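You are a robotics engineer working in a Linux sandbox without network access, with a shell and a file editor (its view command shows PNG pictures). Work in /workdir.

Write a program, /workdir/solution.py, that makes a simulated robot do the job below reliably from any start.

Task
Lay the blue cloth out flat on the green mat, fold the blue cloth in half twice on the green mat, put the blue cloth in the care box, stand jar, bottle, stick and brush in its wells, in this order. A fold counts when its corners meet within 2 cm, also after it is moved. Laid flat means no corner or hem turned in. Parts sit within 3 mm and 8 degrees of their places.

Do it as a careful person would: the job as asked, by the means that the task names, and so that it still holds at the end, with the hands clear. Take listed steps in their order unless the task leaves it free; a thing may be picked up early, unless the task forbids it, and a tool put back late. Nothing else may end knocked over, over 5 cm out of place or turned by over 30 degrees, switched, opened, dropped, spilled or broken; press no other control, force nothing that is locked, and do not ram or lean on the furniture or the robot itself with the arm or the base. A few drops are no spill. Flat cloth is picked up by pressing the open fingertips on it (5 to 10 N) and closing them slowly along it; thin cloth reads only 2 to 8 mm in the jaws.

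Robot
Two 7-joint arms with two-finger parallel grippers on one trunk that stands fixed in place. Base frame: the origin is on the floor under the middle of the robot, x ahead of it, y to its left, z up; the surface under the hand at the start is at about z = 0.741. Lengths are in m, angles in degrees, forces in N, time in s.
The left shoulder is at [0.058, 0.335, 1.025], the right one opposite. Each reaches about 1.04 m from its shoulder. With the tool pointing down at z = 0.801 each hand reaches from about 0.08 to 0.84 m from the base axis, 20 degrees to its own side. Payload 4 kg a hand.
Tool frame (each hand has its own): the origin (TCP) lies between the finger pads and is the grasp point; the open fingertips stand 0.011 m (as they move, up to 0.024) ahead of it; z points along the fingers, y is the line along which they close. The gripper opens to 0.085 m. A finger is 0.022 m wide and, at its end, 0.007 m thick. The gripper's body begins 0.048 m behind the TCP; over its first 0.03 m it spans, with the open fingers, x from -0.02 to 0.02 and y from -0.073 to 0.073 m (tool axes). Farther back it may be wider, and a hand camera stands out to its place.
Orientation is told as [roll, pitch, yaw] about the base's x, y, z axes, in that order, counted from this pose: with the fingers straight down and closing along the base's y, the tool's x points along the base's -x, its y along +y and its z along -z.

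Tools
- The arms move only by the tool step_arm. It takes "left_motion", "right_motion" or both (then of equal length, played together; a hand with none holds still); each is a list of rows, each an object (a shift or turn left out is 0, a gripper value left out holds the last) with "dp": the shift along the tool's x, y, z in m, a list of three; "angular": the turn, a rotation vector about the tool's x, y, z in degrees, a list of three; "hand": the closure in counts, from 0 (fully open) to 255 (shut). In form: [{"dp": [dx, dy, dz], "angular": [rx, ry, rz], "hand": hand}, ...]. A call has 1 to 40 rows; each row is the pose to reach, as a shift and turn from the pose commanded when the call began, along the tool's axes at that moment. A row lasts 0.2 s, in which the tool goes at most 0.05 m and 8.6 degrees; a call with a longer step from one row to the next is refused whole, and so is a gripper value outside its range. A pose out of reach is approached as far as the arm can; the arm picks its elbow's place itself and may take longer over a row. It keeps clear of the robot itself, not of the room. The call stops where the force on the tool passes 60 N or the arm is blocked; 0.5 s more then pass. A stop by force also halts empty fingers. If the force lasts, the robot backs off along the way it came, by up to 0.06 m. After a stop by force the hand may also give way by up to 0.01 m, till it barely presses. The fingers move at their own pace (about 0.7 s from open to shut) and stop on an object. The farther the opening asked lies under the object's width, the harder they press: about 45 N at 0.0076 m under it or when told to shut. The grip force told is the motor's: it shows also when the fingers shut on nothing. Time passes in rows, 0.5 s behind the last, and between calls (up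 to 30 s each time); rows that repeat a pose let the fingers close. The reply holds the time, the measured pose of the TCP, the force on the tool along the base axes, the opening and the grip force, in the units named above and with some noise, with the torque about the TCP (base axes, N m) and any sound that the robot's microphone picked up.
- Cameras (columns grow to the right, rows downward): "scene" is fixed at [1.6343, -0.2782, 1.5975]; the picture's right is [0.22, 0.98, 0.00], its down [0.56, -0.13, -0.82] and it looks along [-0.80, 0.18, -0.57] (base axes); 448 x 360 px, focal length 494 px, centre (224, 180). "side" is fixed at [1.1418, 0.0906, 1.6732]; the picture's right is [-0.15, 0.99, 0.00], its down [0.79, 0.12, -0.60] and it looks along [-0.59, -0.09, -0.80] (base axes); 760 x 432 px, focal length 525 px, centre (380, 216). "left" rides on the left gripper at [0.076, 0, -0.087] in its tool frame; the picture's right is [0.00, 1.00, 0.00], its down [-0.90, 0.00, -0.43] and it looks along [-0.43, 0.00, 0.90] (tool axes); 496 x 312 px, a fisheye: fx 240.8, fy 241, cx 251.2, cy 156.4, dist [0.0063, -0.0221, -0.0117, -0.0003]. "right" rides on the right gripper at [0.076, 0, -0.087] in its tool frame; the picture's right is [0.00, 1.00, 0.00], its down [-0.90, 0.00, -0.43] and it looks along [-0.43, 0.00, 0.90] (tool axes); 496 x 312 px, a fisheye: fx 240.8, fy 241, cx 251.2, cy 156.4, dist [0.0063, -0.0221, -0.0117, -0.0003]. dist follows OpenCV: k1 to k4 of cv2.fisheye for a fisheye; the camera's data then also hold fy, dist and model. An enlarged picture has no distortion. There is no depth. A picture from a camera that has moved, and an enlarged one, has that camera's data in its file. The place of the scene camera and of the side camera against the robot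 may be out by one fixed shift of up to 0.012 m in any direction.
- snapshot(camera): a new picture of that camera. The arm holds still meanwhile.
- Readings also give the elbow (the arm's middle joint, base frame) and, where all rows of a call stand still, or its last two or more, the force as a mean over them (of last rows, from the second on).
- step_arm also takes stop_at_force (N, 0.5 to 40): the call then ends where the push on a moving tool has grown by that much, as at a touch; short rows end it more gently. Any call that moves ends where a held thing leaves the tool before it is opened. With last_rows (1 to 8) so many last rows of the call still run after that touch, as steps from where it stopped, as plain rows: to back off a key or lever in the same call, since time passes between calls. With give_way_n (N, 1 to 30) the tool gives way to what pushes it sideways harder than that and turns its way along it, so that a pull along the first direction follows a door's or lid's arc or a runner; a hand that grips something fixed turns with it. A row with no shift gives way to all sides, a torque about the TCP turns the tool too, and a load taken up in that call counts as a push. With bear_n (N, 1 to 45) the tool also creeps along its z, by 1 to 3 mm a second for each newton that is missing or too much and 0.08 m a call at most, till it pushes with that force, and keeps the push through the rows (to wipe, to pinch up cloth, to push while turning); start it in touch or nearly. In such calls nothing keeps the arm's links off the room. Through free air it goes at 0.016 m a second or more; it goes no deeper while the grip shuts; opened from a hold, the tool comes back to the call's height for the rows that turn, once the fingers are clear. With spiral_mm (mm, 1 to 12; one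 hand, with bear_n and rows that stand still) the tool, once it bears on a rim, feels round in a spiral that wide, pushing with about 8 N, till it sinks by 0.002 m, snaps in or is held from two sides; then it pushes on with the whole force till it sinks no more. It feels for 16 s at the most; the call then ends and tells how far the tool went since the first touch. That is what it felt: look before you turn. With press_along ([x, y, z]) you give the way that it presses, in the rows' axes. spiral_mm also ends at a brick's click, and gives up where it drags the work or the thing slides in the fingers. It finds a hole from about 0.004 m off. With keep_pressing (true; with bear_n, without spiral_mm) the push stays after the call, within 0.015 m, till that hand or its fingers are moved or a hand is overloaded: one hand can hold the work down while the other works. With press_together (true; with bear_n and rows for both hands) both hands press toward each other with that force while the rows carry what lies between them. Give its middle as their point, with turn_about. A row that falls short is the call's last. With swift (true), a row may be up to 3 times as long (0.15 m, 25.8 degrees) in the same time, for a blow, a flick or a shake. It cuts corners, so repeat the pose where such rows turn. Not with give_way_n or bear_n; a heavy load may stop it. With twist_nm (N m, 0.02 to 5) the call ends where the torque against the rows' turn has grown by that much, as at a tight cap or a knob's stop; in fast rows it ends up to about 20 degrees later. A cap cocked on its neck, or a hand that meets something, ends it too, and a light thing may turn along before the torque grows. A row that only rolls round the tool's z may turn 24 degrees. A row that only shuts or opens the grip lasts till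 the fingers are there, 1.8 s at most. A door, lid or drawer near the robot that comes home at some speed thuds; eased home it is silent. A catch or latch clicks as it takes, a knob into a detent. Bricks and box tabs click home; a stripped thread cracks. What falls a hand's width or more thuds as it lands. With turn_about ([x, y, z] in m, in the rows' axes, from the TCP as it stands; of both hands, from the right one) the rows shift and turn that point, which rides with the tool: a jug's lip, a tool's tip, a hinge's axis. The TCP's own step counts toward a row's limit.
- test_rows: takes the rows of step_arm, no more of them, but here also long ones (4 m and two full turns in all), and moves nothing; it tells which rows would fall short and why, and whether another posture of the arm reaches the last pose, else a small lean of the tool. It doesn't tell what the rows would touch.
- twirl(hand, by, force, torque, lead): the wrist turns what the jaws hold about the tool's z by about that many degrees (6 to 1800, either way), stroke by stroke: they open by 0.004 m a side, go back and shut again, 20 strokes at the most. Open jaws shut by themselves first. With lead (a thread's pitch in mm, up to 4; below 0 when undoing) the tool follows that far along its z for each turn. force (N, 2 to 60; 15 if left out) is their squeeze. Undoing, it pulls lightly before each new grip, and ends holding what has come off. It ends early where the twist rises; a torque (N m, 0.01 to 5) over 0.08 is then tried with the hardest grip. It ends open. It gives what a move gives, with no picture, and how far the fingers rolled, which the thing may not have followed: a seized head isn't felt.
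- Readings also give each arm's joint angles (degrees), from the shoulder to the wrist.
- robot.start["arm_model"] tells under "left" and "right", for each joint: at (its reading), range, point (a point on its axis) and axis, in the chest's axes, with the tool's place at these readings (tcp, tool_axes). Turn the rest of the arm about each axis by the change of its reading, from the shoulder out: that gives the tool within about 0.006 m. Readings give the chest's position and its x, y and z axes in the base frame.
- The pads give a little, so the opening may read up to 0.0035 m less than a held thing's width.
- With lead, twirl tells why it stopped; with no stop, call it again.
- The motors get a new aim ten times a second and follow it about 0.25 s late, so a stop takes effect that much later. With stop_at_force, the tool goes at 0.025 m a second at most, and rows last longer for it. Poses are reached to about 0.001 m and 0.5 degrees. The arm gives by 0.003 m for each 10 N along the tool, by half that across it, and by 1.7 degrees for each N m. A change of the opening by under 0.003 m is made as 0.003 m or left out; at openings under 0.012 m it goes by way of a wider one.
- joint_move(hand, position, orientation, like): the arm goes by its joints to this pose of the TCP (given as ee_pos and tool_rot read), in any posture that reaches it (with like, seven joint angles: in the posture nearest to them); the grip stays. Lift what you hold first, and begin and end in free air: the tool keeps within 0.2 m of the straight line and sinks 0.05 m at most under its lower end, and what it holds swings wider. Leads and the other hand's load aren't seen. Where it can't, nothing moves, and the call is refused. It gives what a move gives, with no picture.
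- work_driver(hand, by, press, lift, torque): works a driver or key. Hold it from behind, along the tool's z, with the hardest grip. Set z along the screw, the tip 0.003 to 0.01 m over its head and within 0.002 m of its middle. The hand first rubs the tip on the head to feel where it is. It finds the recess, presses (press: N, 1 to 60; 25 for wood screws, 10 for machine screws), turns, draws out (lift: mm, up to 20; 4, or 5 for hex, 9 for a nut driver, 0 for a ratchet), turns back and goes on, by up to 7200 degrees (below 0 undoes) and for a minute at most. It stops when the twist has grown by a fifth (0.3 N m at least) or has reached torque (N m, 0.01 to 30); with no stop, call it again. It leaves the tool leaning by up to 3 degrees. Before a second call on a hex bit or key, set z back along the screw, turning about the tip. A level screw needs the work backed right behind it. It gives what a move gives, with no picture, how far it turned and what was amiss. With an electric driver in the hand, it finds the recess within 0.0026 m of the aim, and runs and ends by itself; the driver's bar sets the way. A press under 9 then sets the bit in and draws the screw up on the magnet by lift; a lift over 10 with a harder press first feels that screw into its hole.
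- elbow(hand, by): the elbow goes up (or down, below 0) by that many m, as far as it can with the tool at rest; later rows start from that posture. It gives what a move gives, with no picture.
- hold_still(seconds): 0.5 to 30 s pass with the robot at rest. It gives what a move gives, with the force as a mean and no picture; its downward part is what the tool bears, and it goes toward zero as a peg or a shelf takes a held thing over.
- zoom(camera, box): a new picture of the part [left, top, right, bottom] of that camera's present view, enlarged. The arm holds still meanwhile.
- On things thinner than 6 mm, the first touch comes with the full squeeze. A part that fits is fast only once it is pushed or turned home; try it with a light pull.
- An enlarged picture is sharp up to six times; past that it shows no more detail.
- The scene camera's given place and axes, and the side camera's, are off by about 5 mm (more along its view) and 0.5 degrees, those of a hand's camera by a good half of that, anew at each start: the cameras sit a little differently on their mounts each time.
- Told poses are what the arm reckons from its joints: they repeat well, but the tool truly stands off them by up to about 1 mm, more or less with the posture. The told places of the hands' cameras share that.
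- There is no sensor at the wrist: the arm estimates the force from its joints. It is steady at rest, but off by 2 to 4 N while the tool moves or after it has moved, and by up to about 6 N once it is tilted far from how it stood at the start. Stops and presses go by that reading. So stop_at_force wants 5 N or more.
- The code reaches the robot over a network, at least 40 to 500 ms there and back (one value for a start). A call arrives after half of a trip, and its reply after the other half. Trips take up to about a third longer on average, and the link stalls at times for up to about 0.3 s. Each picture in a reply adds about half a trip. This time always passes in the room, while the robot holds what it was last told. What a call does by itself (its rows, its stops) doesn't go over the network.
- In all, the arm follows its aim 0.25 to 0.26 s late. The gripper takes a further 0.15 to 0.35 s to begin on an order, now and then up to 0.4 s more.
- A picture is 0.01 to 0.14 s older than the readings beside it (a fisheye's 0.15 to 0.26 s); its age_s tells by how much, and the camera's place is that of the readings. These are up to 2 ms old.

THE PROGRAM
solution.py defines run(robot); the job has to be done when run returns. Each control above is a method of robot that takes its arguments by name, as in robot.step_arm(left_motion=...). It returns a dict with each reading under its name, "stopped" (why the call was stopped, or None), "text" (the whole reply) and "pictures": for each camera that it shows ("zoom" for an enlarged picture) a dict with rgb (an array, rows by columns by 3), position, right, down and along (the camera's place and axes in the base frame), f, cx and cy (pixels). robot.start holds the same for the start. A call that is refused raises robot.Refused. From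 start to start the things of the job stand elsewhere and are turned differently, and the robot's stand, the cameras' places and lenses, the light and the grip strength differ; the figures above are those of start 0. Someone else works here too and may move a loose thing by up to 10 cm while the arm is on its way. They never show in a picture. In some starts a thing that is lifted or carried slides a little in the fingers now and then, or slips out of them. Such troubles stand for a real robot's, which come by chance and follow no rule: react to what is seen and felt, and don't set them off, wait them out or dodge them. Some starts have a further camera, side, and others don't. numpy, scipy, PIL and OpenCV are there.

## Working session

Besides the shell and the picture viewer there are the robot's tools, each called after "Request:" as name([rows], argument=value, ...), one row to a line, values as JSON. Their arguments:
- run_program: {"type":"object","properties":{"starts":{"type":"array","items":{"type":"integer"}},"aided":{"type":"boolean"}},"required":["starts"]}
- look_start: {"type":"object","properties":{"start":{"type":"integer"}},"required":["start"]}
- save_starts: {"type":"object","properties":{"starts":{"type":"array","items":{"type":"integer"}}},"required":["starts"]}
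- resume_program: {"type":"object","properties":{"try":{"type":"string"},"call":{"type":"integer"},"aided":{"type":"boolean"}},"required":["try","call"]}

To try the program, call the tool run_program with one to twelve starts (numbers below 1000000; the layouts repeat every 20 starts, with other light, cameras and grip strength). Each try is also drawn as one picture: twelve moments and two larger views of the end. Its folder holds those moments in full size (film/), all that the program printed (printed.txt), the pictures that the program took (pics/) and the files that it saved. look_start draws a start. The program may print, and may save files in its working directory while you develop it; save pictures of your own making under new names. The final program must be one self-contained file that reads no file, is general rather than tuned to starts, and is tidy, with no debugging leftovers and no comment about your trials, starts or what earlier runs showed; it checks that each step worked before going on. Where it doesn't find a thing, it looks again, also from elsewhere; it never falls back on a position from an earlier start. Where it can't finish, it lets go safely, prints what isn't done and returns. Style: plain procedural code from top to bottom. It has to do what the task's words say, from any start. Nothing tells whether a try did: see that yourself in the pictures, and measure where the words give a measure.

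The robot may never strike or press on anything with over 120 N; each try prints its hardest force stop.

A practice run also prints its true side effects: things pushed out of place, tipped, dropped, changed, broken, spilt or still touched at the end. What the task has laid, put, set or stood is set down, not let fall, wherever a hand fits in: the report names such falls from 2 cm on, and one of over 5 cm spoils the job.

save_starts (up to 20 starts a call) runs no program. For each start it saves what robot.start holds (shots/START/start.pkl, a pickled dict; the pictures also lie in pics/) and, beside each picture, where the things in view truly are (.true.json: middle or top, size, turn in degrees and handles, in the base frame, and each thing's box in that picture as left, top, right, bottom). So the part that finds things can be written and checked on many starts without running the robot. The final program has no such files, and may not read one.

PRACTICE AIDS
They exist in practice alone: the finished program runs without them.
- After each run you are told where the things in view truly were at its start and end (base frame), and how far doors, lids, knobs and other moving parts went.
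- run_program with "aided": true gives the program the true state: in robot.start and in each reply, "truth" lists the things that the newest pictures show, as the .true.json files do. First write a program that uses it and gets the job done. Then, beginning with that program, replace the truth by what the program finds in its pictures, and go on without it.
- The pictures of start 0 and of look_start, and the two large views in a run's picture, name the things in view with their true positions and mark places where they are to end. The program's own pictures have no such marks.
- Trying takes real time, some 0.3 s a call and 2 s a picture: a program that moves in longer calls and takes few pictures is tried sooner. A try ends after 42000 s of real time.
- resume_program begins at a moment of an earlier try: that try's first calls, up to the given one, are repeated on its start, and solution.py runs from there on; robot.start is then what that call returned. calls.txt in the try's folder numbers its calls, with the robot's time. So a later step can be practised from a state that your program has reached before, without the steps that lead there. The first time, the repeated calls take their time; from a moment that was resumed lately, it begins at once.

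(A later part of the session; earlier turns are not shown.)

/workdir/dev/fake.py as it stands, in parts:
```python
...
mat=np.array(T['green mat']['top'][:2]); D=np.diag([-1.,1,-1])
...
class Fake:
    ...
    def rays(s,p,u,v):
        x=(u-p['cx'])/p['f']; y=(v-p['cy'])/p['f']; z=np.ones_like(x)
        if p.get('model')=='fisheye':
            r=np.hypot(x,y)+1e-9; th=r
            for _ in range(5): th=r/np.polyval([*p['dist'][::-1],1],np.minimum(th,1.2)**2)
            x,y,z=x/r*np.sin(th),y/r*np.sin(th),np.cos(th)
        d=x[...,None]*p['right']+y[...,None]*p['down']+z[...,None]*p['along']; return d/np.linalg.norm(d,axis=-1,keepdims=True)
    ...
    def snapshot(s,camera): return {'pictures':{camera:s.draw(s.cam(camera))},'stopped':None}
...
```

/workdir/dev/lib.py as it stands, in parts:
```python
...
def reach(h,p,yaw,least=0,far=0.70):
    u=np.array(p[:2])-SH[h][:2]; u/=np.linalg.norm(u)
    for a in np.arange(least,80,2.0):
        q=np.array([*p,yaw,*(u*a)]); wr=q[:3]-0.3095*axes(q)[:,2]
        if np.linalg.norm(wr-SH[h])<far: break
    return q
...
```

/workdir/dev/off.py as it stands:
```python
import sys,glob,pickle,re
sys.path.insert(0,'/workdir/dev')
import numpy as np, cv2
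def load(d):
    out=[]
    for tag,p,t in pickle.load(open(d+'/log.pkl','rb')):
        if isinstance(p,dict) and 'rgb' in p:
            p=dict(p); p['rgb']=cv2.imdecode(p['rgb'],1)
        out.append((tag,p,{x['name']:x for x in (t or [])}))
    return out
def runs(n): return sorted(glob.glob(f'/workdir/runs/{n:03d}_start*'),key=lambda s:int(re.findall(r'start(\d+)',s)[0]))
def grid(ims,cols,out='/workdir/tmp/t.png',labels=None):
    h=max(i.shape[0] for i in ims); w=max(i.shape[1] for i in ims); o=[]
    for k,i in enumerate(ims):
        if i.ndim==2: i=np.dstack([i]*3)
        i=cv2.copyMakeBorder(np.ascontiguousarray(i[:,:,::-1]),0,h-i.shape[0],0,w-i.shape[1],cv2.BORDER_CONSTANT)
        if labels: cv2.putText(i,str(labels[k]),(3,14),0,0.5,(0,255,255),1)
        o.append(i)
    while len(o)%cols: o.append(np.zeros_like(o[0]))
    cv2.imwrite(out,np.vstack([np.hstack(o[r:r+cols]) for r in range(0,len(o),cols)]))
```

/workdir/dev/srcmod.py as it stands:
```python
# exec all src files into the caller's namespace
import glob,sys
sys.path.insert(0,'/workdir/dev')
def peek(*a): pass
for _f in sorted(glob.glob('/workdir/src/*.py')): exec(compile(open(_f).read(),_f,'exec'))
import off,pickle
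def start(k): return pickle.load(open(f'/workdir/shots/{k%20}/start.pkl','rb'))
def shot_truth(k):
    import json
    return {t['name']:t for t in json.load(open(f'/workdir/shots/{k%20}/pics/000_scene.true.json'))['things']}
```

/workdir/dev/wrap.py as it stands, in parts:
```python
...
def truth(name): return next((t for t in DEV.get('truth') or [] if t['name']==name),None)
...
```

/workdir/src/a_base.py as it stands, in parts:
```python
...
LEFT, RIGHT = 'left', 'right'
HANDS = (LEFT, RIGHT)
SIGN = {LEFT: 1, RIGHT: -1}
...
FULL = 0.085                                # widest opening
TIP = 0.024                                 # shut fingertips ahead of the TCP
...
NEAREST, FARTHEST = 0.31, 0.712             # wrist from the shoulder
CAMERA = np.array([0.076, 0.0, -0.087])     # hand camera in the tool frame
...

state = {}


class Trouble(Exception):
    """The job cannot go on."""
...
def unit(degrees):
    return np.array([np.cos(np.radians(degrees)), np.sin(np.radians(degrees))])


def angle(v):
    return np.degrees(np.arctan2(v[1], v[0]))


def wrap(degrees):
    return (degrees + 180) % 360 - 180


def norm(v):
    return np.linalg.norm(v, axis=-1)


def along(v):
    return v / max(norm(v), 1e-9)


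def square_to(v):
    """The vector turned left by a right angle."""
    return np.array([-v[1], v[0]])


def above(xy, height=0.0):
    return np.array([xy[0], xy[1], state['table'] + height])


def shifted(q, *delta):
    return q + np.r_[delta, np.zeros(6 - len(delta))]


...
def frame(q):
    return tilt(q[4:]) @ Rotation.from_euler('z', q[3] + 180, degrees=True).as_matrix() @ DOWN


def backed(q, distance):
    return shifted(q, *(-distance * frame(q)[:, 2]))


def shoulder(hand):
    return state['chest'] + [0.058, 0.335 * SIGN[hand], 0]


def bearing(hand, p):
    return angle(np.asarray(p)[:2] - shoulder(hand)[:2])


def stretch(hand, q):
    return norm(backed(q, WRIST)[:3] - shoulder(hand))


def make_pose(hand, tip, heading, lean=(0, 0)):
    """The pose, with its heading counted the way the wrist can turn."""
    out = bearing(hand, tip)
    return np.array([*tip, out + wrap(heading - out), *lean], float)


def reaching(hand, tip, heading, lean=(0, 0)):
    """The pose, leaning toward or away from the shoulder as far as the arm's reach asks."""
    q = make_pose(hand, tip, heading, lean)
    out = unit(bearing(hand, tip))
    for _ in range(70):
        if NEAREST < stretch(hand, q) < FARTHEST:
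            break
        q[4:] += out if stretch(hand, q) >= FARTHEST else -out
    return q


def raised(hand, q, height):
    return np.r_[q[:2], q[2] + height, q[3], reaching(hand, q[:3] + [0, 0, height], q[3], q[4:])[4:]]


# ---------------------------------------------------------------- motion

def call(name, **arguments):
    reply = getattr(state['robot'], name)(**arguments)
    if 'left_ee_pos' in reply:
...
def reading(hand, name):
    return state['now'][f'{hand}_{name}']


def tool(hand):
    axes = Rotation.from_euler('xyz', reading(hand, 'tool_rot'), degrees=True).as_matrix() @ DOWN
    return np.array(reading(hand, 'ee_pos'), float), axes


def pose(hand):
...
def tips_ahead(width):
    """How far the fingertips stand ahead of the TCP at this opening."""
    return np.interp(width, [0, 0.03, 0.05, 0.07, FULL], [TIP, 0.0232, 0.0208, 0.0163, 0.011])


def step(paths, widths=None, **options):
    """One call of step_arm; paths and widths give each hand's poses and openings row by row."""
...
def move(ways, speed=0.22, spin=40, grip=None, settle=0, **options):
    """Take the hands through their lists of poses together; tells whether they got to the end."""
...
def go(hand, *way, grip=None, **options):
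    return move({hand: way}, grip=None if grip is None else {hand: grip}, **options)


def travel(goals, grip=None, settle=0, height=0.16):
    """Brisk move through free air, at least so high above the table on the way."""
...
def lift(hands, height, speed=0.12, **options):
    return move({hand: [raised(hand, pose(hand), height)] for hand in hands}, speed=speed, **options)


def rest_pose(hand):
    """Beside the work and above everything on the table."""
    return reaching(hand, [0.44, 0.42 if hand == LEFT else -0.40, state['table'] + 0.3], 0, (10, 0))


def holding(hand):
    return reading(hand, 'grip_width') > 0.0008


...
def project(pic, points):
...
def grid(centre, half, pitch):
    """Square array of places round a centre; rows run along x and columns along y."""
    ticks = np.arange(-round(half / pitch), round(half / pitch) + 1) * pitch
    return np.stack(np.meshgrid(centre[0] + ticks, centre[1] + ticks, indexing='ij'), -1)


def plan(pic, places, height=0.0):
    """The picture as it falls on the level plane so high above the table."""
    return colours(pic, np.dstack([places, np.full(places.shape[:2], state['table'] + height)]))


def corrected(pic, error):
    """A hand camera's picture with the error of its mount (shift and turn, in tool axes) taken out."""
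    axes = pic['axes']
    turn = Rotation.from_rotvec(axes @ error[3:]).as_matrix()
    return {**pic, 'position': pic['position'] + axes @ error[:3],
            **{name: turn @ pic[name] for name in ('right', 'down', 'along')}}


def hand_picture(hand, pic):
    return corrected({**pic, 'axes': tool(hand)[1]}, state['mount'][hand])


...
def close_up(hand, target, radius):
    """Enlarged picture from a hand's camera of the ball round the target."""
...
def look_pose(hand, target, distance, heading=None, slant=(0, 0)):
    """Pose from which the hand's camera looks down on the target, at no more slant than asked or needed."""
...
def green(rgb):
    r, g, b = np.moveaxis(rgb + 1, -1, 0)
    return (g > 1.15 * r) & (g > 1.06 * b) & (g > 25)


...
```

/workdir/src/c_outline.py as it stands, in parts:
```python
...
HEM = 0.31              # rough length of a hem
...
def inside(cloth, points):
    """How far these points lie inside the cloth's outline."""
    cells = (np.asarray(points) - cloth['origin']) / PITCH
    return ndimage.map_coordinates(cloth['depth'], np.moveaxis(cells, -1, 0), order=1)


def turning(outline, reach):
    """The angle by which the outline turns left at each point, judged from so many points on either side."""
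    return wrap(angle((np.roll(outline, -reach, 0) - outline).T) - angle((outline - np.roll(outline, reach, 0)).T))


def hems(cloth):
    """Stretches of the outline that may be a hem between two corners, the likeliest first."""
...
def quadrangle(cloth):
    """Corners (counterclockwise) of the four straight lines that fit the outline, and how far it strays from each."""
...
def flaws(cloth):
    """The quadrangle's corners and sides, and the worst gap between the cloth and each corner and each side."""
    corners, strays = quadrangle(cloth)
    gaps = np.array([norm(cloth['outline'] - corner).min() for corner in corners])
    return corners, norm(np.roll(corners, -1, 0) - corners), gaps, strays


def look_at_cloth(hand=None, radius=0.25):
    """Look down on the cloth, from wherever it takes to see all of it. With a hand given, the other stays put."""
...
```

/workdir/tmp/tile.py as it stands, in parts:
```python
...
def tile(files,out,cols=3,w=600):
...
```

```bash
cd /workdir && cat > src/g_discs.py <<'E'

# ---------------------------------------------------------------- seeing the things and their wells

# Width where it is held, height, radius of the top and its tint (red over green, green over blue, as logarithms).
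THINGS = {'jar': (0.043, 0.045, 0.0215, (0.0, -0.02)), 'bottle': (0.03, 0.074, 0.009, (0.02, 0.02)),
          'stick': (0.025, 0.058, 0.012, (0.64, 0.11)), 'brush': (0.02, 0.074, 0.009, (0.12, 0.14))}
WELLS = {'jar': 0.022, 'bottle': 0.016, 'stick': 0.0135, 'brush': 0.011}       # radii
WELL_TOP, BOX_FLOOR, BOX_WALL = 0.027, 0.006, 0.03                             # heights above the table
CELL = 0.00125                                                                 # of the plan views for discs


def tints(rgb):
    """Red over green and green over blue, both doubled, and the brightness, all as logarithms."""
    r, g, b = np.moveaxis(np.log(rgb + 8), -1, 0)
    return np.stack([2 * (r - g), 2 * (g - b), g], -1)


def ring(image, radius, count=12):
    """For each cell of a plan view, the values at so many points on a circle round it."""
    return np.array([cv2.warpAffine(image, np.array([[1, 0, -dy], [0, 1, -dx]]), image.shape[1::-1])
                     for dx, dy in unit(np.arange(count) * 360 / count).T * radius / CELL])


def best_place(places, score, least):
    peak = np.unravel_index(np.argmax(score), score.shape)
    peek('score', score[peak], places[peak])
    return places[peak] if score[peak] >= least else None


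def find_top(pic, name, centre, half, foot=0.0):
    """Where the picture shows the round top of this thing, standing so high above the table; None if nowhere."""
    _, height, radius, tint = THINGS[name]
    places = grid(centre, half, CELL)
    view = plan(pic, places, foot + height)
    image = cv2.GaussianBlur(tints(view), (0, 0), 0.6)
    inner, outer = ring(image, radius - 0.0022), ring(image, radius + 0.0022)
    own = (inner.mean(0) * 2 + image) / 3
    edge = np.sort(np.minimum(norm(outer - own), 0.6), 0)[1:9].mean(0)
    score = edge - norm(inner - own).mean(0) - np.maximum(norm(own[..., :2] - 2 * np.array(tint)) - 0.25, 0)
    shoulder_view = tints(plan(pic, places, foot + 0.65 * height))
    amber = ring(((shoulder_view[..., 0] > 0.7) & (shoulder_view[..., 1] > 0.6)).astype(np.float32), 0.012).mean(0)
    score -= 2 * np.maximum(0.25 - amber, 0) if name == 'bottle' else np.maximum(amber - 0.1, 0) * (name == 'brush')
    score -= ndimage.maximum_filter(view.sum(-1) == 0, int(2 * radius / CELL) + 6)
    return best_place(places, score, 0.15)


def find_well(pic, name, centre, half):
    """Where the picture shows this thing's empty well; None if nowhere."""
    places = grid(centre, half, CELL)
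    image = cv2.GaussianBlur(tints(plan(pic, places, WELL_TOP)), (0, 0), 0.5)
    inner, outer = ring(image, WELLS[name] - 0.0015), ring(image, WELLS[name] + 0.0015)
    score = np.sort(np.minimum(outer - inner, 0.5)[..., 2], 0)[1:9].mean(0)
    for band in (inner, outer):
        score -= np.maximum(norm(band.mean(0)[..., :2] - [0.12, 0.29]) - 0.25, 0)
    return best_place(places, score, 0.12)


def rim_rays(pic, centre, radius, height):
    """Rays to the points at which the picture shows the edge of the disc that lies about there."""
    outward = unit(np.arange(0, 360, 7.5)).T
    radii = radius + np.linspace(-0.003, 0.003, 41)
    strips = plan(pic, centre + outward[:, None] * radii[:, None], height)
    slope = norm(ndimage.gaussian_filter(strips, (0.7, 3, 0), order=(0, 1, 0), mode=('wrap', 'nearest', 'nearest')))
    weight = np.maximum(slope - 0.6 * slope.max(1, keepdims=True), 1e-9)
    edge = centre + outward * (weight @ radii / weight.sum(1))[:, None]
    return np.array([above(point, height) for point in edge]) - pic['position']


def fall_on(eye, rays, z):
    return eye[:2] + rays[:, :2] * ((z - eye[2]) / rays[:, 2:])


def centred(pic, centre, radius, height):
    """The exact middle of the disc that lies about there."""
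    for _ in range(2):
        points = fall_on(pic['position'], rim_rays(pic, centre, radius, height), state['table'] + height)
        centre = least_squares(lambda x: norm(points - x[:2]) - x[2], [*centre, radius], loss='cauchy',
                               f_scale=0.0003, x_scale=0.001).x[:2]
    return centre
E
cat > tmp/dt.py <<'E'
import sys,time; sys.path.insert(0,'/workdir/dev')
import srcmod
from srcmod import *
N={'jar':'polish jar','bottle':'dip bottle','stick':'rouge stick','brush':'dusting brush'}
S=[]
srcmod.peek=lambda w,*a: S.append(a) if w=='score' else None
R={}; t0=time.time()
for n in (5,17):
 for d in off.runs(n):
  for t,p,T in off.load(d):
    if p.get('model')=='fisheye' or not p['rgb'].shape[0]==496 or 'green mat' not in T: continue
    state['table']=0.740; m=np.array(T['green mat']['top'][:2])
    if 'mount' in p: p=corrected(p,p['mount']); state['table']=p['state']['table']
    if t.startswith('items') or (n==17 and p['cam']=='left'):
        for k,nm in N.items():
            c=np.array(T[nm]['centre'][:2]) if nm in T else None
            vis=c is not None and 25<project(p,above(c,THINGS[k][1])).min() and project(p,above(c,THINGS[k][1])).max()<470
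            find_top(p,k,m+[-.04,.34],.22); s,f=S[-1]
            e=norm(f-c) if c is not None else 9
            if e<.008: R.setdefault(k,[]).append((s,norm(centred(p,f,THINGS[k][2],THINGS[k][1])-c)*1000 if n==17 else np.nan))
            else: print('miss',d[-11:],t,k,'vis',vis,round(s,2),round(e,3))
    elif t.startswith('wells') or n==17:
        for k,y in zip(N,(.070,.0116,-.0382,-.0828)):
            c=m+[-.135,-.345+y]; find_well(p,k,m+[-.1,-.345],.15); s,f=S[-1]; e=norm(f-c)
            if e<.008: R.setdefault('w'+k,[]).append((s,norm(centred(p,f,WELLS[k],WELL_TOP)-c)*1000 if n==17 else np.nan))
            else: print('miss',d[-11:],t,'w',k,round(s,2),round(e,3),project(p,above(c,.027)).round())
for k,v in R.items(): print(k,len(v),*[np.round(np.nanpercentile(np.array(v)[:,j],[0,5,50,95,100]),2) for j in range(2)])
print(time.time()-t0,len(S))
E
python3 tmp/dt.py
```

```text
miss /005_start0 items0 brush vis True 0.26 0.274
miss /005_start0 items2 brush vis True 0.28 0.267
miss /005_start1 items0 brush vis True 0.34 0.269
miss /005_start1 items1 brush vis True 0.46 0.198
miss /005_start1 items2 brush vis True 0.33 0.198
miss /005_start3 items0 brush vis True 0.33 0.236
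miss /005_start3 items1 brush vis True 0.43 0.107
miss /005_start4 items0 brush vis True 0.32 0.29
miss /005_start4 items1 brush vis True 0.5 0.222
miss /005_start4 items2 brush vis True 0.39 0.141
miss /005_start7 items0 brush vis True 0.36 0.287
miss /005_start7 items1 brush vis True 0.32 0.267
miss /005_start7 items2 brush vis True 0.34 0.239
miss /005_start9 items0 brush vis True 0.34 0.28
miss /005_start9 items2 brush vis True 0.35 0.261
miss 005_start10 items0 brush vis True 0.43 0.164
miss 005_start10 items1 brush vis True 0.48 0.264
miss 005_start13 items0 brush vis True 0.33 0.107
miss 005_start14 items0 brush vis True 0.33 0.255
miss 005_start16 wells1 w brush 0.5 0.008 [248. 390.]
miss 005_start16 items0 brush vis True 0.3 0.238
miss 005_start17 items0 brush vis True 0.33 0.321
miss /017_start8 _run_code/run brush vis True 0.31 0.257
miss 017_start10 _run_code/run brush vis True 0.4 0.177
miss 017_start10 _run_code/run brush vis True 0.42 0.167
miss 017_start11 _run_code/run brush vis True 0.42 0.265
miss 017_start11 _run_code/run brush vis True 0.31 0.258
miss 017_start14 _run_code/run brush vis True 0.4 0.23
miss 017_start18 _run_code/run brush vis True 0.42 0.267
miss 017_start19 _run_code/run brush vis True 0.48 0.008
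wjar 66 [0.37 0.39 0.42 0.46 0.48] [0.05 0.07 1.28 2.7  2.89]
wbottle 66 [0.42 0.45 0.48 0.5  0.5 ] [0.14 0.35 1.17 2.71 3.15]
wstick 66 [0.45 0.49 0.5  0.5  0.5 ] [0.06 0.36 1.46 3.18 3.74]
wbrush 65 [0.46 0.49 0.5  0.5  0.5 ] [0.05 0.55 1.46 3.4  4.07]
jar 54 [0.45 0.46 0.51 0.54 0.55] [0.61 0.62 2.08 3.57 3.68]
bottle 54 [0.43 0.45 0.5  0.55 0.56] [0.44 0.73 1.91 4.37 4.89]
stick 54 [0.33 0.48 0.52 0.54 0.56] [0.49 0.55 1.48 3.85 4.15]
brush 25 [0.29 0.32 0.36 0.45 0.46] [0.46 0.72 2.91 5.49 5.54]
59.59545826911926 480
```

```bash
cd /workdir && cat > tmp/d2.py <<'E'
import sys,time; sys.path.insert(0,'/workdir/dev')
import srcmod
from srcmod import *
S=[]
srcmod.peek=lambda w,*a: S.append(a) if w=='score' else None
ims=[];lab=[]
for n in (5,17):
 for d in off.runs(n):
  for t,p,T in off.load(d):
    if p.get('model')=='fisheye' or not p['rgb'].shape[0]==496 or 'green mat' not in T or 'dusting brush' not in T: continue
    state['table']=0.740; m=np.array(T['green mat']['top'][:2])
    if 'mount' in p: p=corrected(p,p['mount']); state['table']=p['state']['table']
    if t.startswith('items') or (n==17 and p['cam']=='left'):
        c=np.array(T['dusting brush']['centre'][:2]); find_top(p,'brush',m+[-.04,.34],.22); s,f=S[-1]
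        if norm(f-c)>.008:
            for x in (f,c): ims.append(plan(p,grid(x,0.03,0.0005),.074).astype(np.uint8)); lab.append(round(s,2))
if ims: off.grid(ims,14,labels=lab)
print(len(ims)//2)
E
python3 tmp/d2.py
```

```text
29
```

View /workdir/tmp/t.png

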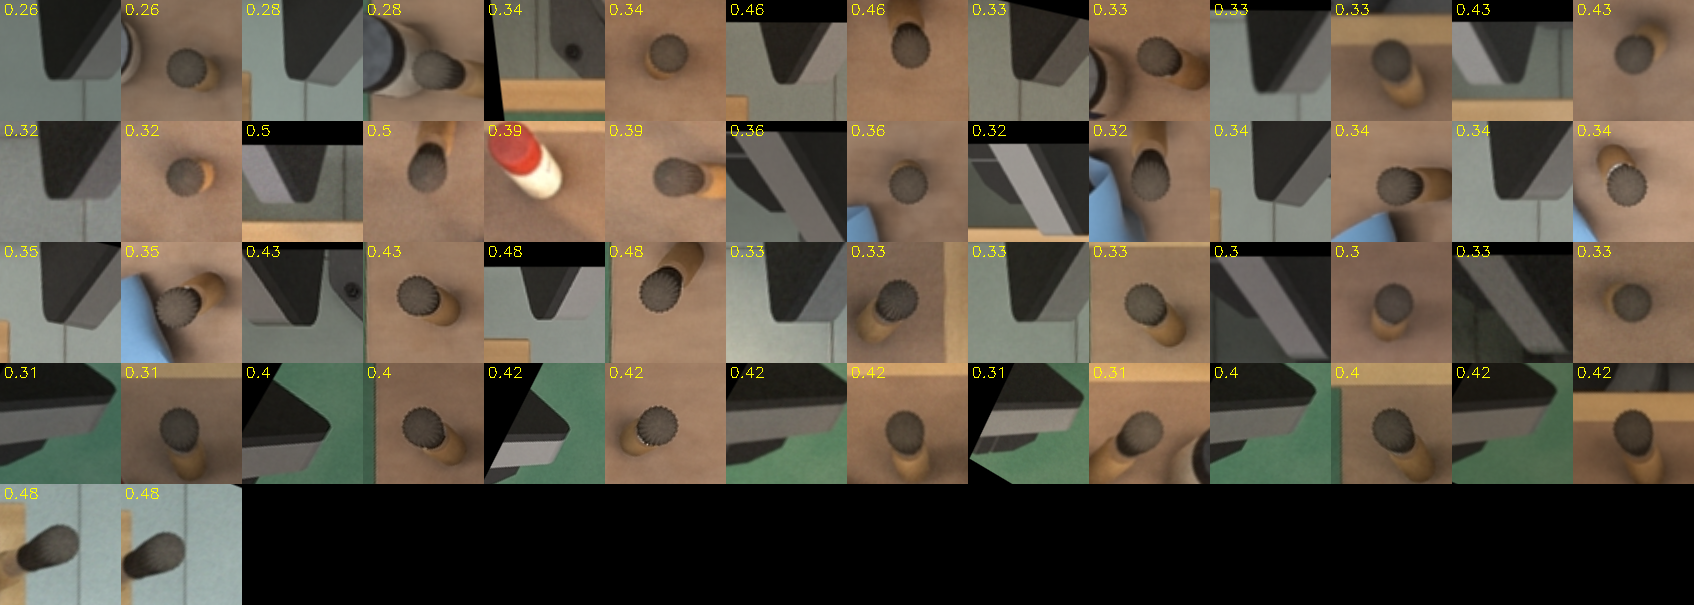

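```bash
cd /workdir && python3 - <<'E'
import re
s=open('src/a_base.py').read()
s=s.replace('''def hand_picture(hand, pic):
    return corrected({**pic, 'axes': tool(hand)[1]}, state['mount'][hand])
''','''def without_fingers(pic, tcp, width):
    """The picture with the hand's own fingers blacked out."""
    rgb, end = pic['rgb'].copy(), tips_ahead(width) + 0.002
    for side in (-1, 1):
        points = [[x * half, side * y, z] for x in (-1, 1) for half, y, z in (
            (0.013, width / 2 - 0.001, end), (0.013, width / 2 + 0.01, end), (0.017, width / 2 - 0.003, end - 0.04),
            (0.02, width / 2 + 0.03, end - 0.04), (0.02, 0.075, -0.05))]
        corners = project(pic, tcp + points @ pic['axes'].T)
        cv2.fillConvexPoly(rgb, cv2.convexHull(corners.astype(np.int32)), (0, 0, 0))
    return {**pic, 'rgb': rgb}


def hand_picture(hand, pic):
    tcp, axes = tool(hand)
    return without_fingers(corrected({**pic, 'axes': axes}, state['mount'][hand]), tcp, reading(hand, 'grip_width'))
''')
open('src/a_base.py','w').write(s)
open('dev/srcmod.py','a').write('''def fixed(p):
    state.update(p['state']); return without_fingers(corrected(p,p['mount']),p['tcp'],p['width']) if 'mount' in p else p
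''')
s=open('tmp/dt.py').read()
s=s.replace("if 'mount' in p: p=corrected(p,p['mount']); state['table']=p['state']['table']","if 'mount' in p: p=fixed(p)")
s=s.replace("for n in (5,17):","for n in (17,):")
open('tmp/dt.py','w').write(s)
E
python3 tmp/dt.py; python3 - <<'E'
import sys; sys.path.insert(0,'/workdir/dev')
from srcmod import *
ims=[]
L=off.load('/workdir/runs/019_start8')
for i in (0,2,6,16,21,25):
    p=L[i][1]; q=fixed(p)['rgb']; o=p['rgb'].copy(); o[q.sum(-1)==0]=o[q.sum(-1)==0]//2+np.uint8([100,0,0]); ims.append(o)
off.grid(ims,3)
E
```

```text
miss 017_start11 _run_code/run brush vis True 0.35 0.062
miss 017_start19 _run_code/run brush vis True 0.48 0.008
miss 017_start19 _run_code/run brush vis True 0.26 0.346
jar 18 [0.45 0.47 0.51 0.55 0.55] [0.61 0.62 2.08 3.57 3.68]
bottle 18 [0.12 0.4  0.5  0.55 0.56] [0.44 0.73 1.91 4.37 4.89]
stick 18 [0.48 0.5  0.53 0.54 0.55] [0.49 0.55 1.48 3.85 4.15]
brush 15 [0.28 0.29 0.36 0.46 0.46] [0.46 0.86 2.58 5.28 5.44]
wjar 18 [0.37 0.39 0.43 0.45 0.46] [0.05 0.07 1.28 2.7  2.89]
wbottle 18 [0.44 0.44 0.48 0.5  0.5 ] [0.14 0.35 1.17 2.71 3.15]
wstick 18 [0.45 0.49 0.5  0.5  0.5 ] [0.06 0.36 1.46 3.18 3.74]
wbrush 18 [0.46 0.49 0.5  0.5  0.5 ] [0.05 0.55 1.46 3.4  4.07]
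17.73561406135559 144
```

View /workdir/tmp/t.png

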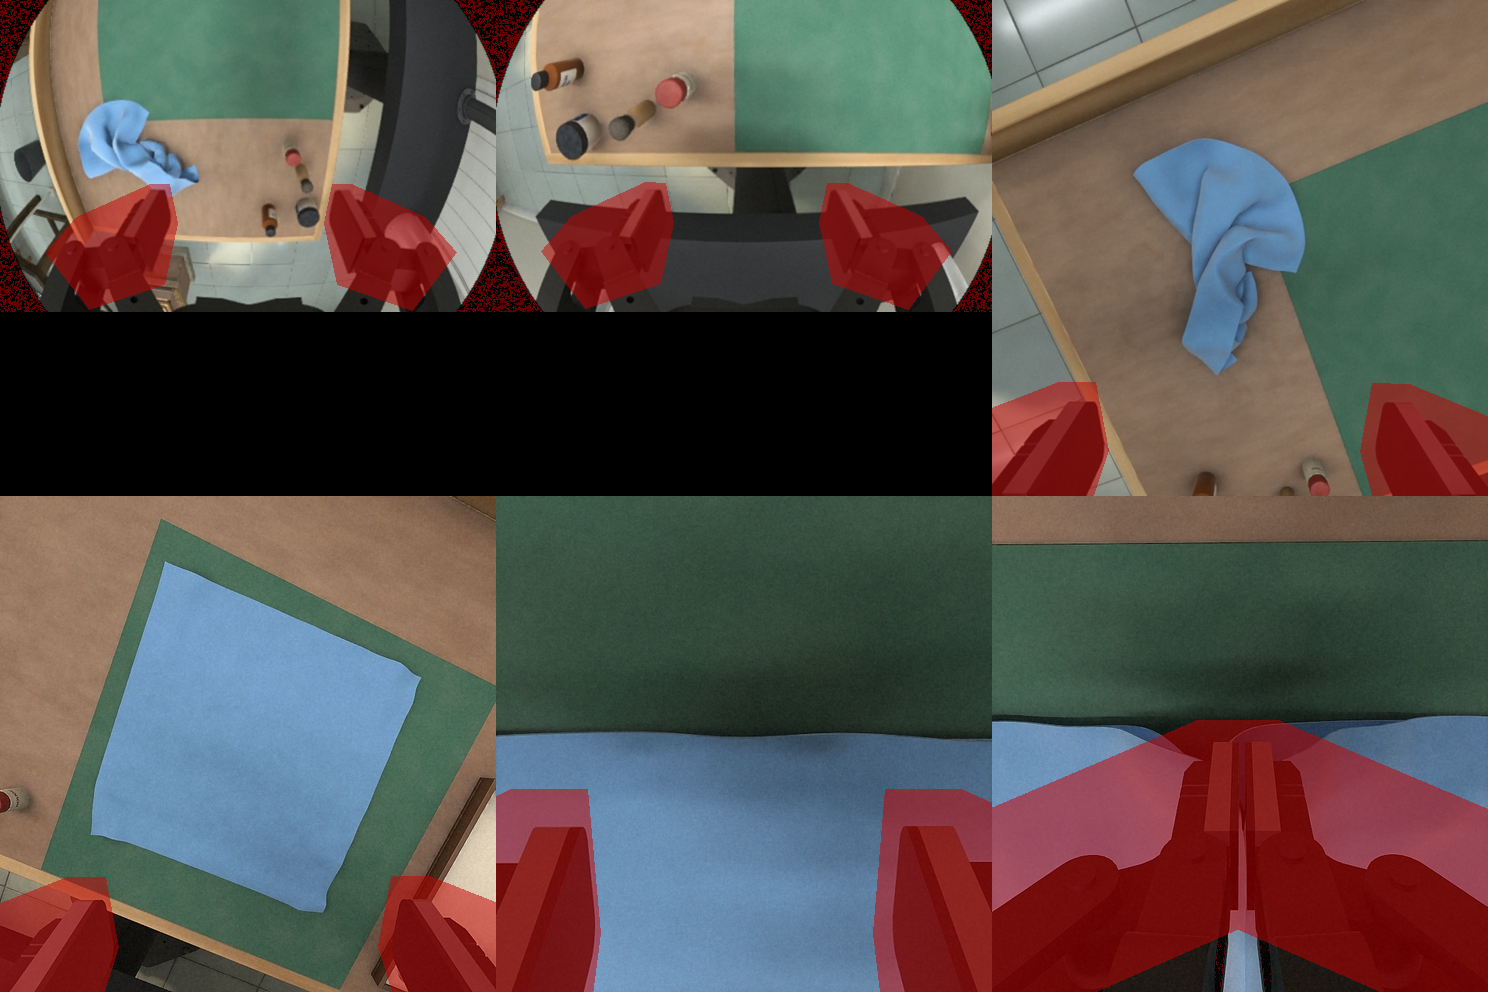

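```bash
cd /workdir && python3 - <<'E'
s=open('src/a_base.py').read()
s=s.replace('''tips_ahead(width) + 0.002
''','''tips_ahead(width) + 0.001
''').replace('''            (0.013, width / 2 - 0.001, end), (0.013, width / 2 + 0.01, end), (0.017, width / 2 - 0.003, end - 0.04),
            (0.02, width / 2 + 0.03, end - 0.04), (0.02, 0.075, -0.05))]''','''            (0.012, width / 2 - 0.001, end), (0.012, width / 2 + 0.009, end), (0.015, width / 2 + 0.022, end - 0.04),
            (0.02, width / 4, -0.06), (0.02, 0.075, -0.06))]''')
s=s.replace("return reading(hand, 'grip_width') > 0.0008","return reading(hand, 'grip_width') > 0.0002")
s=s.replace('''
state = {}
''','''BULK = np.array([[0, 0, 0.005, 0.03], [0, 0.04, -0.05, 0.035], [0, -0.04, -0.05, 0.035], [*CAMERA, 0.035],
                 [0, 0, -0.12, 0.05], [0, 0, -0.2, 0.06], [0, 0, -0.31, 0.09]])     # balls that hold a hand

state = {}
''')
s=s.replace('''

# ---------------------------------------------------------------- motion
''','''

def within_reach(hand, q):
    return NEAREST < stretch(hand, q) < FARTHEST


def apart(poses):
    """Whether both hands can be at these poses at once."""
    if any(q is None for q in poses.values()):
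        return False
    left, right = (backed(poses[hand], TIP)[:3] + BULK[:, :3] @ frame(poses[hand]).T for hand in HANDS)
    room = norm(left[:, None] - right) - BULK[:, 3] - BULK[:, 3:]
    return room.min() > 0.02 and abs(wrap(angle(left[0] - right[0]) - 90)) < 108


# ---------------------------------------------------------------- motion
''')
s=s.replace("        if NEAREST < stretch(hand, q) < FARTHEST:\n","        if within_reach(hand, q):\n")
s=s.replace('''def rest_pose(hand):''','''def set_grip(hands, width):
    step({hand: [pose(hand)] for hand in hands}, {hand: [width] for hand in hands})


def rest_pose(hand):''')
open('src/a_base.py','w').write(s)
E
cat > src/d_handle.py <<'E'

# ---------------------------------------------------------------- handling the cloth

PAD = 0.011             # half the width of a finger
PINCH = 0.04            # opening from which flat cloth is gathered


def touch_pose(hand, place, heading, width=PINCH, lean=0):
    """Pose with both open fingertips on the table round the place; None where no lean along the heading reaches it.

    A lean that is asked for points the fingers away from the shoulder.
    """
    outward = 1 if abs(wrap(heading - bearing(hand, place))) < 90 else -1
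    for extra in sorted(range(-25, 46), key=abs):
        slope = outward * (lean + extra)
        q = make_pose(hand, above(place, PAD * abs(np.sin(np.radians(slope)))), heading, slope * unit(heading))
        q = backed(q, tips_ahead(width) - TIP)
        if within_reach(hand, q):
            return q
    return None


def corner_pose(hand, cloth, corner, heading=None, lean=0):
    """Pose nearest to a corner in which both fingertips come down on the cloth."""
    heading = bearing(hand, corner) if heading is None else heading
    rough = touch_pose(hand, corner, heading, lean=lean)
    heel = 0 if rough is None else np.clip(rough[4:] @ unit(heading) / 8, -1, 1) * 0.004
    pads = [(s * 0.007 - heel) * unit(heading) + t * (PINCH / 2 + 0.007) * unit(heading + 90)
            for s in (-1, 1) for t in (-1, 1)]
    places = grid(corner, 0.09, 0.002).reshape(-1, 2)
    shortfall = np.maximum(0.006 - inside(cloth, places[:, None] + pads).min(1), 0)
    return touch_pose(hand, places[np.argmin(norm(places - corner) + 30 * shortfall)], heading, lean=lean)


def bear(paths, widths, force):
    """Follow the paths while pressing on the table."""
    options = {'press_along': (-tool(next(iter(paths)))[1][2]).tolist()} if len(paths) == 1 else {}
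    reply = step(paths, widths, bear_n=force, **options)
    peek(reply)


def press(hands, force=8):
    bear({hand: [pose(hand)] * 3 for hand in hands}, None, force)


def land(poses, width, height=0.16):
    """Bring the open fingertips down and press them on the cloth; tells whether they got there."""
    grip = {hand: width for hand in poses}
    if not (all(q is not None for q in poses.values())
            and travel({hand: raised(hand, q, 0.045) for hand, q in poses.items()}, grip=grip, height=height)
            and move({hand: [shifted(q, 0, 0, 0.006)] for hand, q in poses.items()}, speed=0.1, grip=grip)):
        return False
    press(poses)
    return True


def knead(widths, shifts, force=8):
    """Work the pressing fingers through these openings while each hand slides through its list of shifts."""
    jog = 0.0008 * (np.arange(len(widths)) % 2)         # rows that only work the grip would be slow
    paths = {hand: [shifted(shifted(pose(hand), *shift), tiny) for shift, tiny in zip(way, jog)]
             for hand, way in shifts.items()}
    bear(paths, {hand: widths for hand in shifts}, force)


def gather(hands, width=PINCH, sweep=(0, 0)):
    """Close the pressing fingers slowly, so that the cloth rises between them."""
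    widths = np.r_[np.linspace(width, 0.013, int(width / 0.0075))[1:], 0, 0, 0, 0, 0]
    way = np.outer(1 - np.r_[width, widths[:-1]] / width, sweep)
    knead(widths, {hand: way for hand in hands})


def held(hands):
    return all(holding(hand) for hand in hands)


def pinch(poses):
    """Pinch up the uppermost layer at these poses; tells whether every hand has it."""
    if not land(poses, PINCH):
        return False
    gather(poses)
    lift(poses, 0.02)
    peek('say', 'pinch', *[(hand[0], reading(hand, 'grip_width'), reading(hand, 'grip_force')) for hand in poses])
    return held(poses)


def nip(hand, edge, inward, depth, heading):
    """Pin the cloth so far inside its edge with one finger and sweep all layers up against it with the other."""
    width = depth + 0.01
    if not land({hand: touch_pose(hand, edge + (depth - width / 2) * inward, heading, width)}, width):
        return False
    gather([hand], width, (width / 2 - 0.003) * inward)
    return True


def let_go():
    """Set down whatever a hand holds of the cloth, and lift both hands clear."""
    full = [hand for hand in HANDS if 0.0002 < reading(hand, 'grip_width') < 0.015]
    low = [hand for hand in HANDS if hand in full or pose(hand)[2] < state['table'] + 0.06]
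    if len(full) == 1 and pose(full[0])[2] > state['table'] + 0.1:
        hand, other = full[0], LEFT if full[0] == RIGHT else RIGHT
        travel({other: rest_pose(other)})
        go(hand, *[reaching(hand, above(state['mat'] + [0, SIGN[hand] * aside], height), pose(hand)[3])
                   for aside, height in ((-0.1, 0.3), (0.12, 0.05))], speed=0.15)
        low = full
    if full:
        move({hand: [reaching(hand, above(pose(hand), 0.012), pose(hand)[3], pose(hand)[4:])] for hand in full},
             speed=0.12)
        set_grip(full, 0.03)
    if low:
        lift(low, 0.07)


def grasp(hands=HANDS, line=None):
    """How the hands stand on the line from the right to the left one: middle, direction and each hand's seat."""
    tips = np.array([pose(hand)[:2] for hand in hands])
    line = 90 + wrap(angle(tips[0] - tips[1]) - 90) if line is None else line
    seats = {hand: [(tip - tips.mean(0)) @ unit(line), pose(hand)[3] - line, 0] for hand, tip in zip(hands, tips)}
    return {'middle': tips.mean(0), 'line': line, 'seats': seats}


def carry(hold, *stations, speed=0.13, settle=0):
    """Move the holding hands as one through stations of middle, height and lean; tells whether they still hold."""
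    ways = {hand: [reaching(hand, above(middle + offset * unit(hold['line']), height), hold['line'] + heading,
                            own * unit(hold['line']) + lean) for middle, height, lean in stations]
            for hand, (offset, heading, own) in hold['seats'].items()}
    hold['middle'] = stations[-1][0]
    move(ways, speed=speed, spin=30, settle=settle)
    return held(ways)


def swing(hold, middle, height, line):
    """Carry the hanging cloth to a place, turning it on the way; tells whether the hands still hold."""
    count = int(abs(line - hold['line']) / 12) + 1
    rise = pose(next(iter(hold['seats'])))[2] - state['table']
    course = np.linspace([*hold['middle'], rise, hold['line']], [*middle, height, line], count + 1)[1:]
    ways = {hand: [reaching(hand, above(at[:2] + offset * unit(at[3]), at[2]), at[3] + heading, own * unit(at[3]))
                   for at in course] for hand, (offset, heading, own) in hold['seats'].items()}
    hold.update(middle=np.array(middle), line=line)
    move(ways, speed=0.14, spin=30, settle=2)
    return held(ways)


def tauten(hold, span):
    """Draw the hands apart till the cloth between them is just taut, to this span at the most."""
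    line = unit(hold['line'])
    slack = span - (pose(LEFT) - pose(RIGHT))[:2] @ line
    if slack > 0.003:
        taut = not go(LEFT, shifted(pose(LEFT), *(slack * line)), speed=0.05, stop_at_force=5)
        half = (pose(LEFT) - pose(RIGHT))[:2] @ line / 2 - 0.004 * taut
        hold['middle'] = (pose(LEFT) + pose(RIGHT))[:2] / 2
        for hand in HANDS:
            hold['seats'][hand][0] = SIGN[hand] * half
    peek('say', 'taut', slack, 2 * hold['seats'][LEFT][0], reading(LEFT, 'contact_force'), reading(LEFT, 'grip_width'), reading(RIGHT, 'grip_width'))
    return held(HANDS)


def lay(hold, foot, way, length, end, lean=0):
    """Let the hanging cloth's lower edge touch at the foot and lay the rest down along the way."""
    profile = [(0.1 * length, length - 0.018, 0), (0.6 * length, 0.55 * length, 0.5), (length - 0.02, 0.035, 1),
               (length + 0.008, end, 1)]
    return carry(hold, *[(foot + way * s, z, -way * lean * share) for s, z, share in profile], speed=0.11)
E
cat > src/e_spread.py <<'E'

# ---------------------------------------------------------------- laying the cloth flat

def on_mat(wish, slack):
    """The place nearest to the wished one that lies within so much of the mat's middle."""
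    return np.clip(wish, state['mat'] - slack, state['mat'] + slack)


def hem_poses(cloth, hem):
    """Poses that pinch both ends of a hem into a ridge along it, the left hand at its start; None if out of reach."""
    line = 90 + wrap(angle(hem[0] - hem[-1]) - 90)
    poses = {}
    for hand, end in zip(HANDS, hem[[0, -1]]):
        heading = line - 90 + 90 * SIGN[hand]
        if abs(heading - bearing(hand, end)) > 150:
            heading -= 180 * SIGN[hand]
        nearer = end[0] < hem[[0, -1], 0].mean() - 0.08
        poses[hand] = corner_pose(hand, cloth, end, heading, 20 * nearer)
    return poses if apart(poses) and norm(hem[0] - hem[-1]) > HEM - 0.06 else None


def other_end(cloth, tip, side):
    """The corner at the end of the hem that trails from the holding hand on that side of the cloth."""
    outline, turn = cloth['outline'], turning(cloth['outline'], 5)
    length = norm(outline - tip)
    misfit = np.maximum((HEM - 0.06 - length) / 0.12, (length - HEM - 0.01) / 0.04).clip(0)
    aside = side * wrap(angle((outline - tip).T) - angle(cloth['middle'] - tip))
    return outline[np.argmax(np.minimum(turn, 90 + turn / 10) / 85 - misfit + np.minimum(aside, 40) / 50)]


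def haul(cloth, hem):
    """Drag the cloth toward the middle of the mat by the nearer end of a hem."""
    corner = min(hem[[0, -1]], key=lambda end: norm(end - state['mat']))
    hand, other = HANDS if cloth['middle'][1] > 0 else HANDS[::-1]
    travel({other: rest_pose(other)})
    if not pinch({hand: corner_pose(hand, cloth, corner)}):
        return False
    goal = on_mat(corner + state['mat'] - cloth['middle'], 0.1)
    go(hand, reaching(hand, above(goal, 0.025), pose(hand)[3]), speed=0.12)
    state['cloth'] = cloth['middle'] + (goal - corner) / 2
    return True


def draw_out(cloth, first, second):
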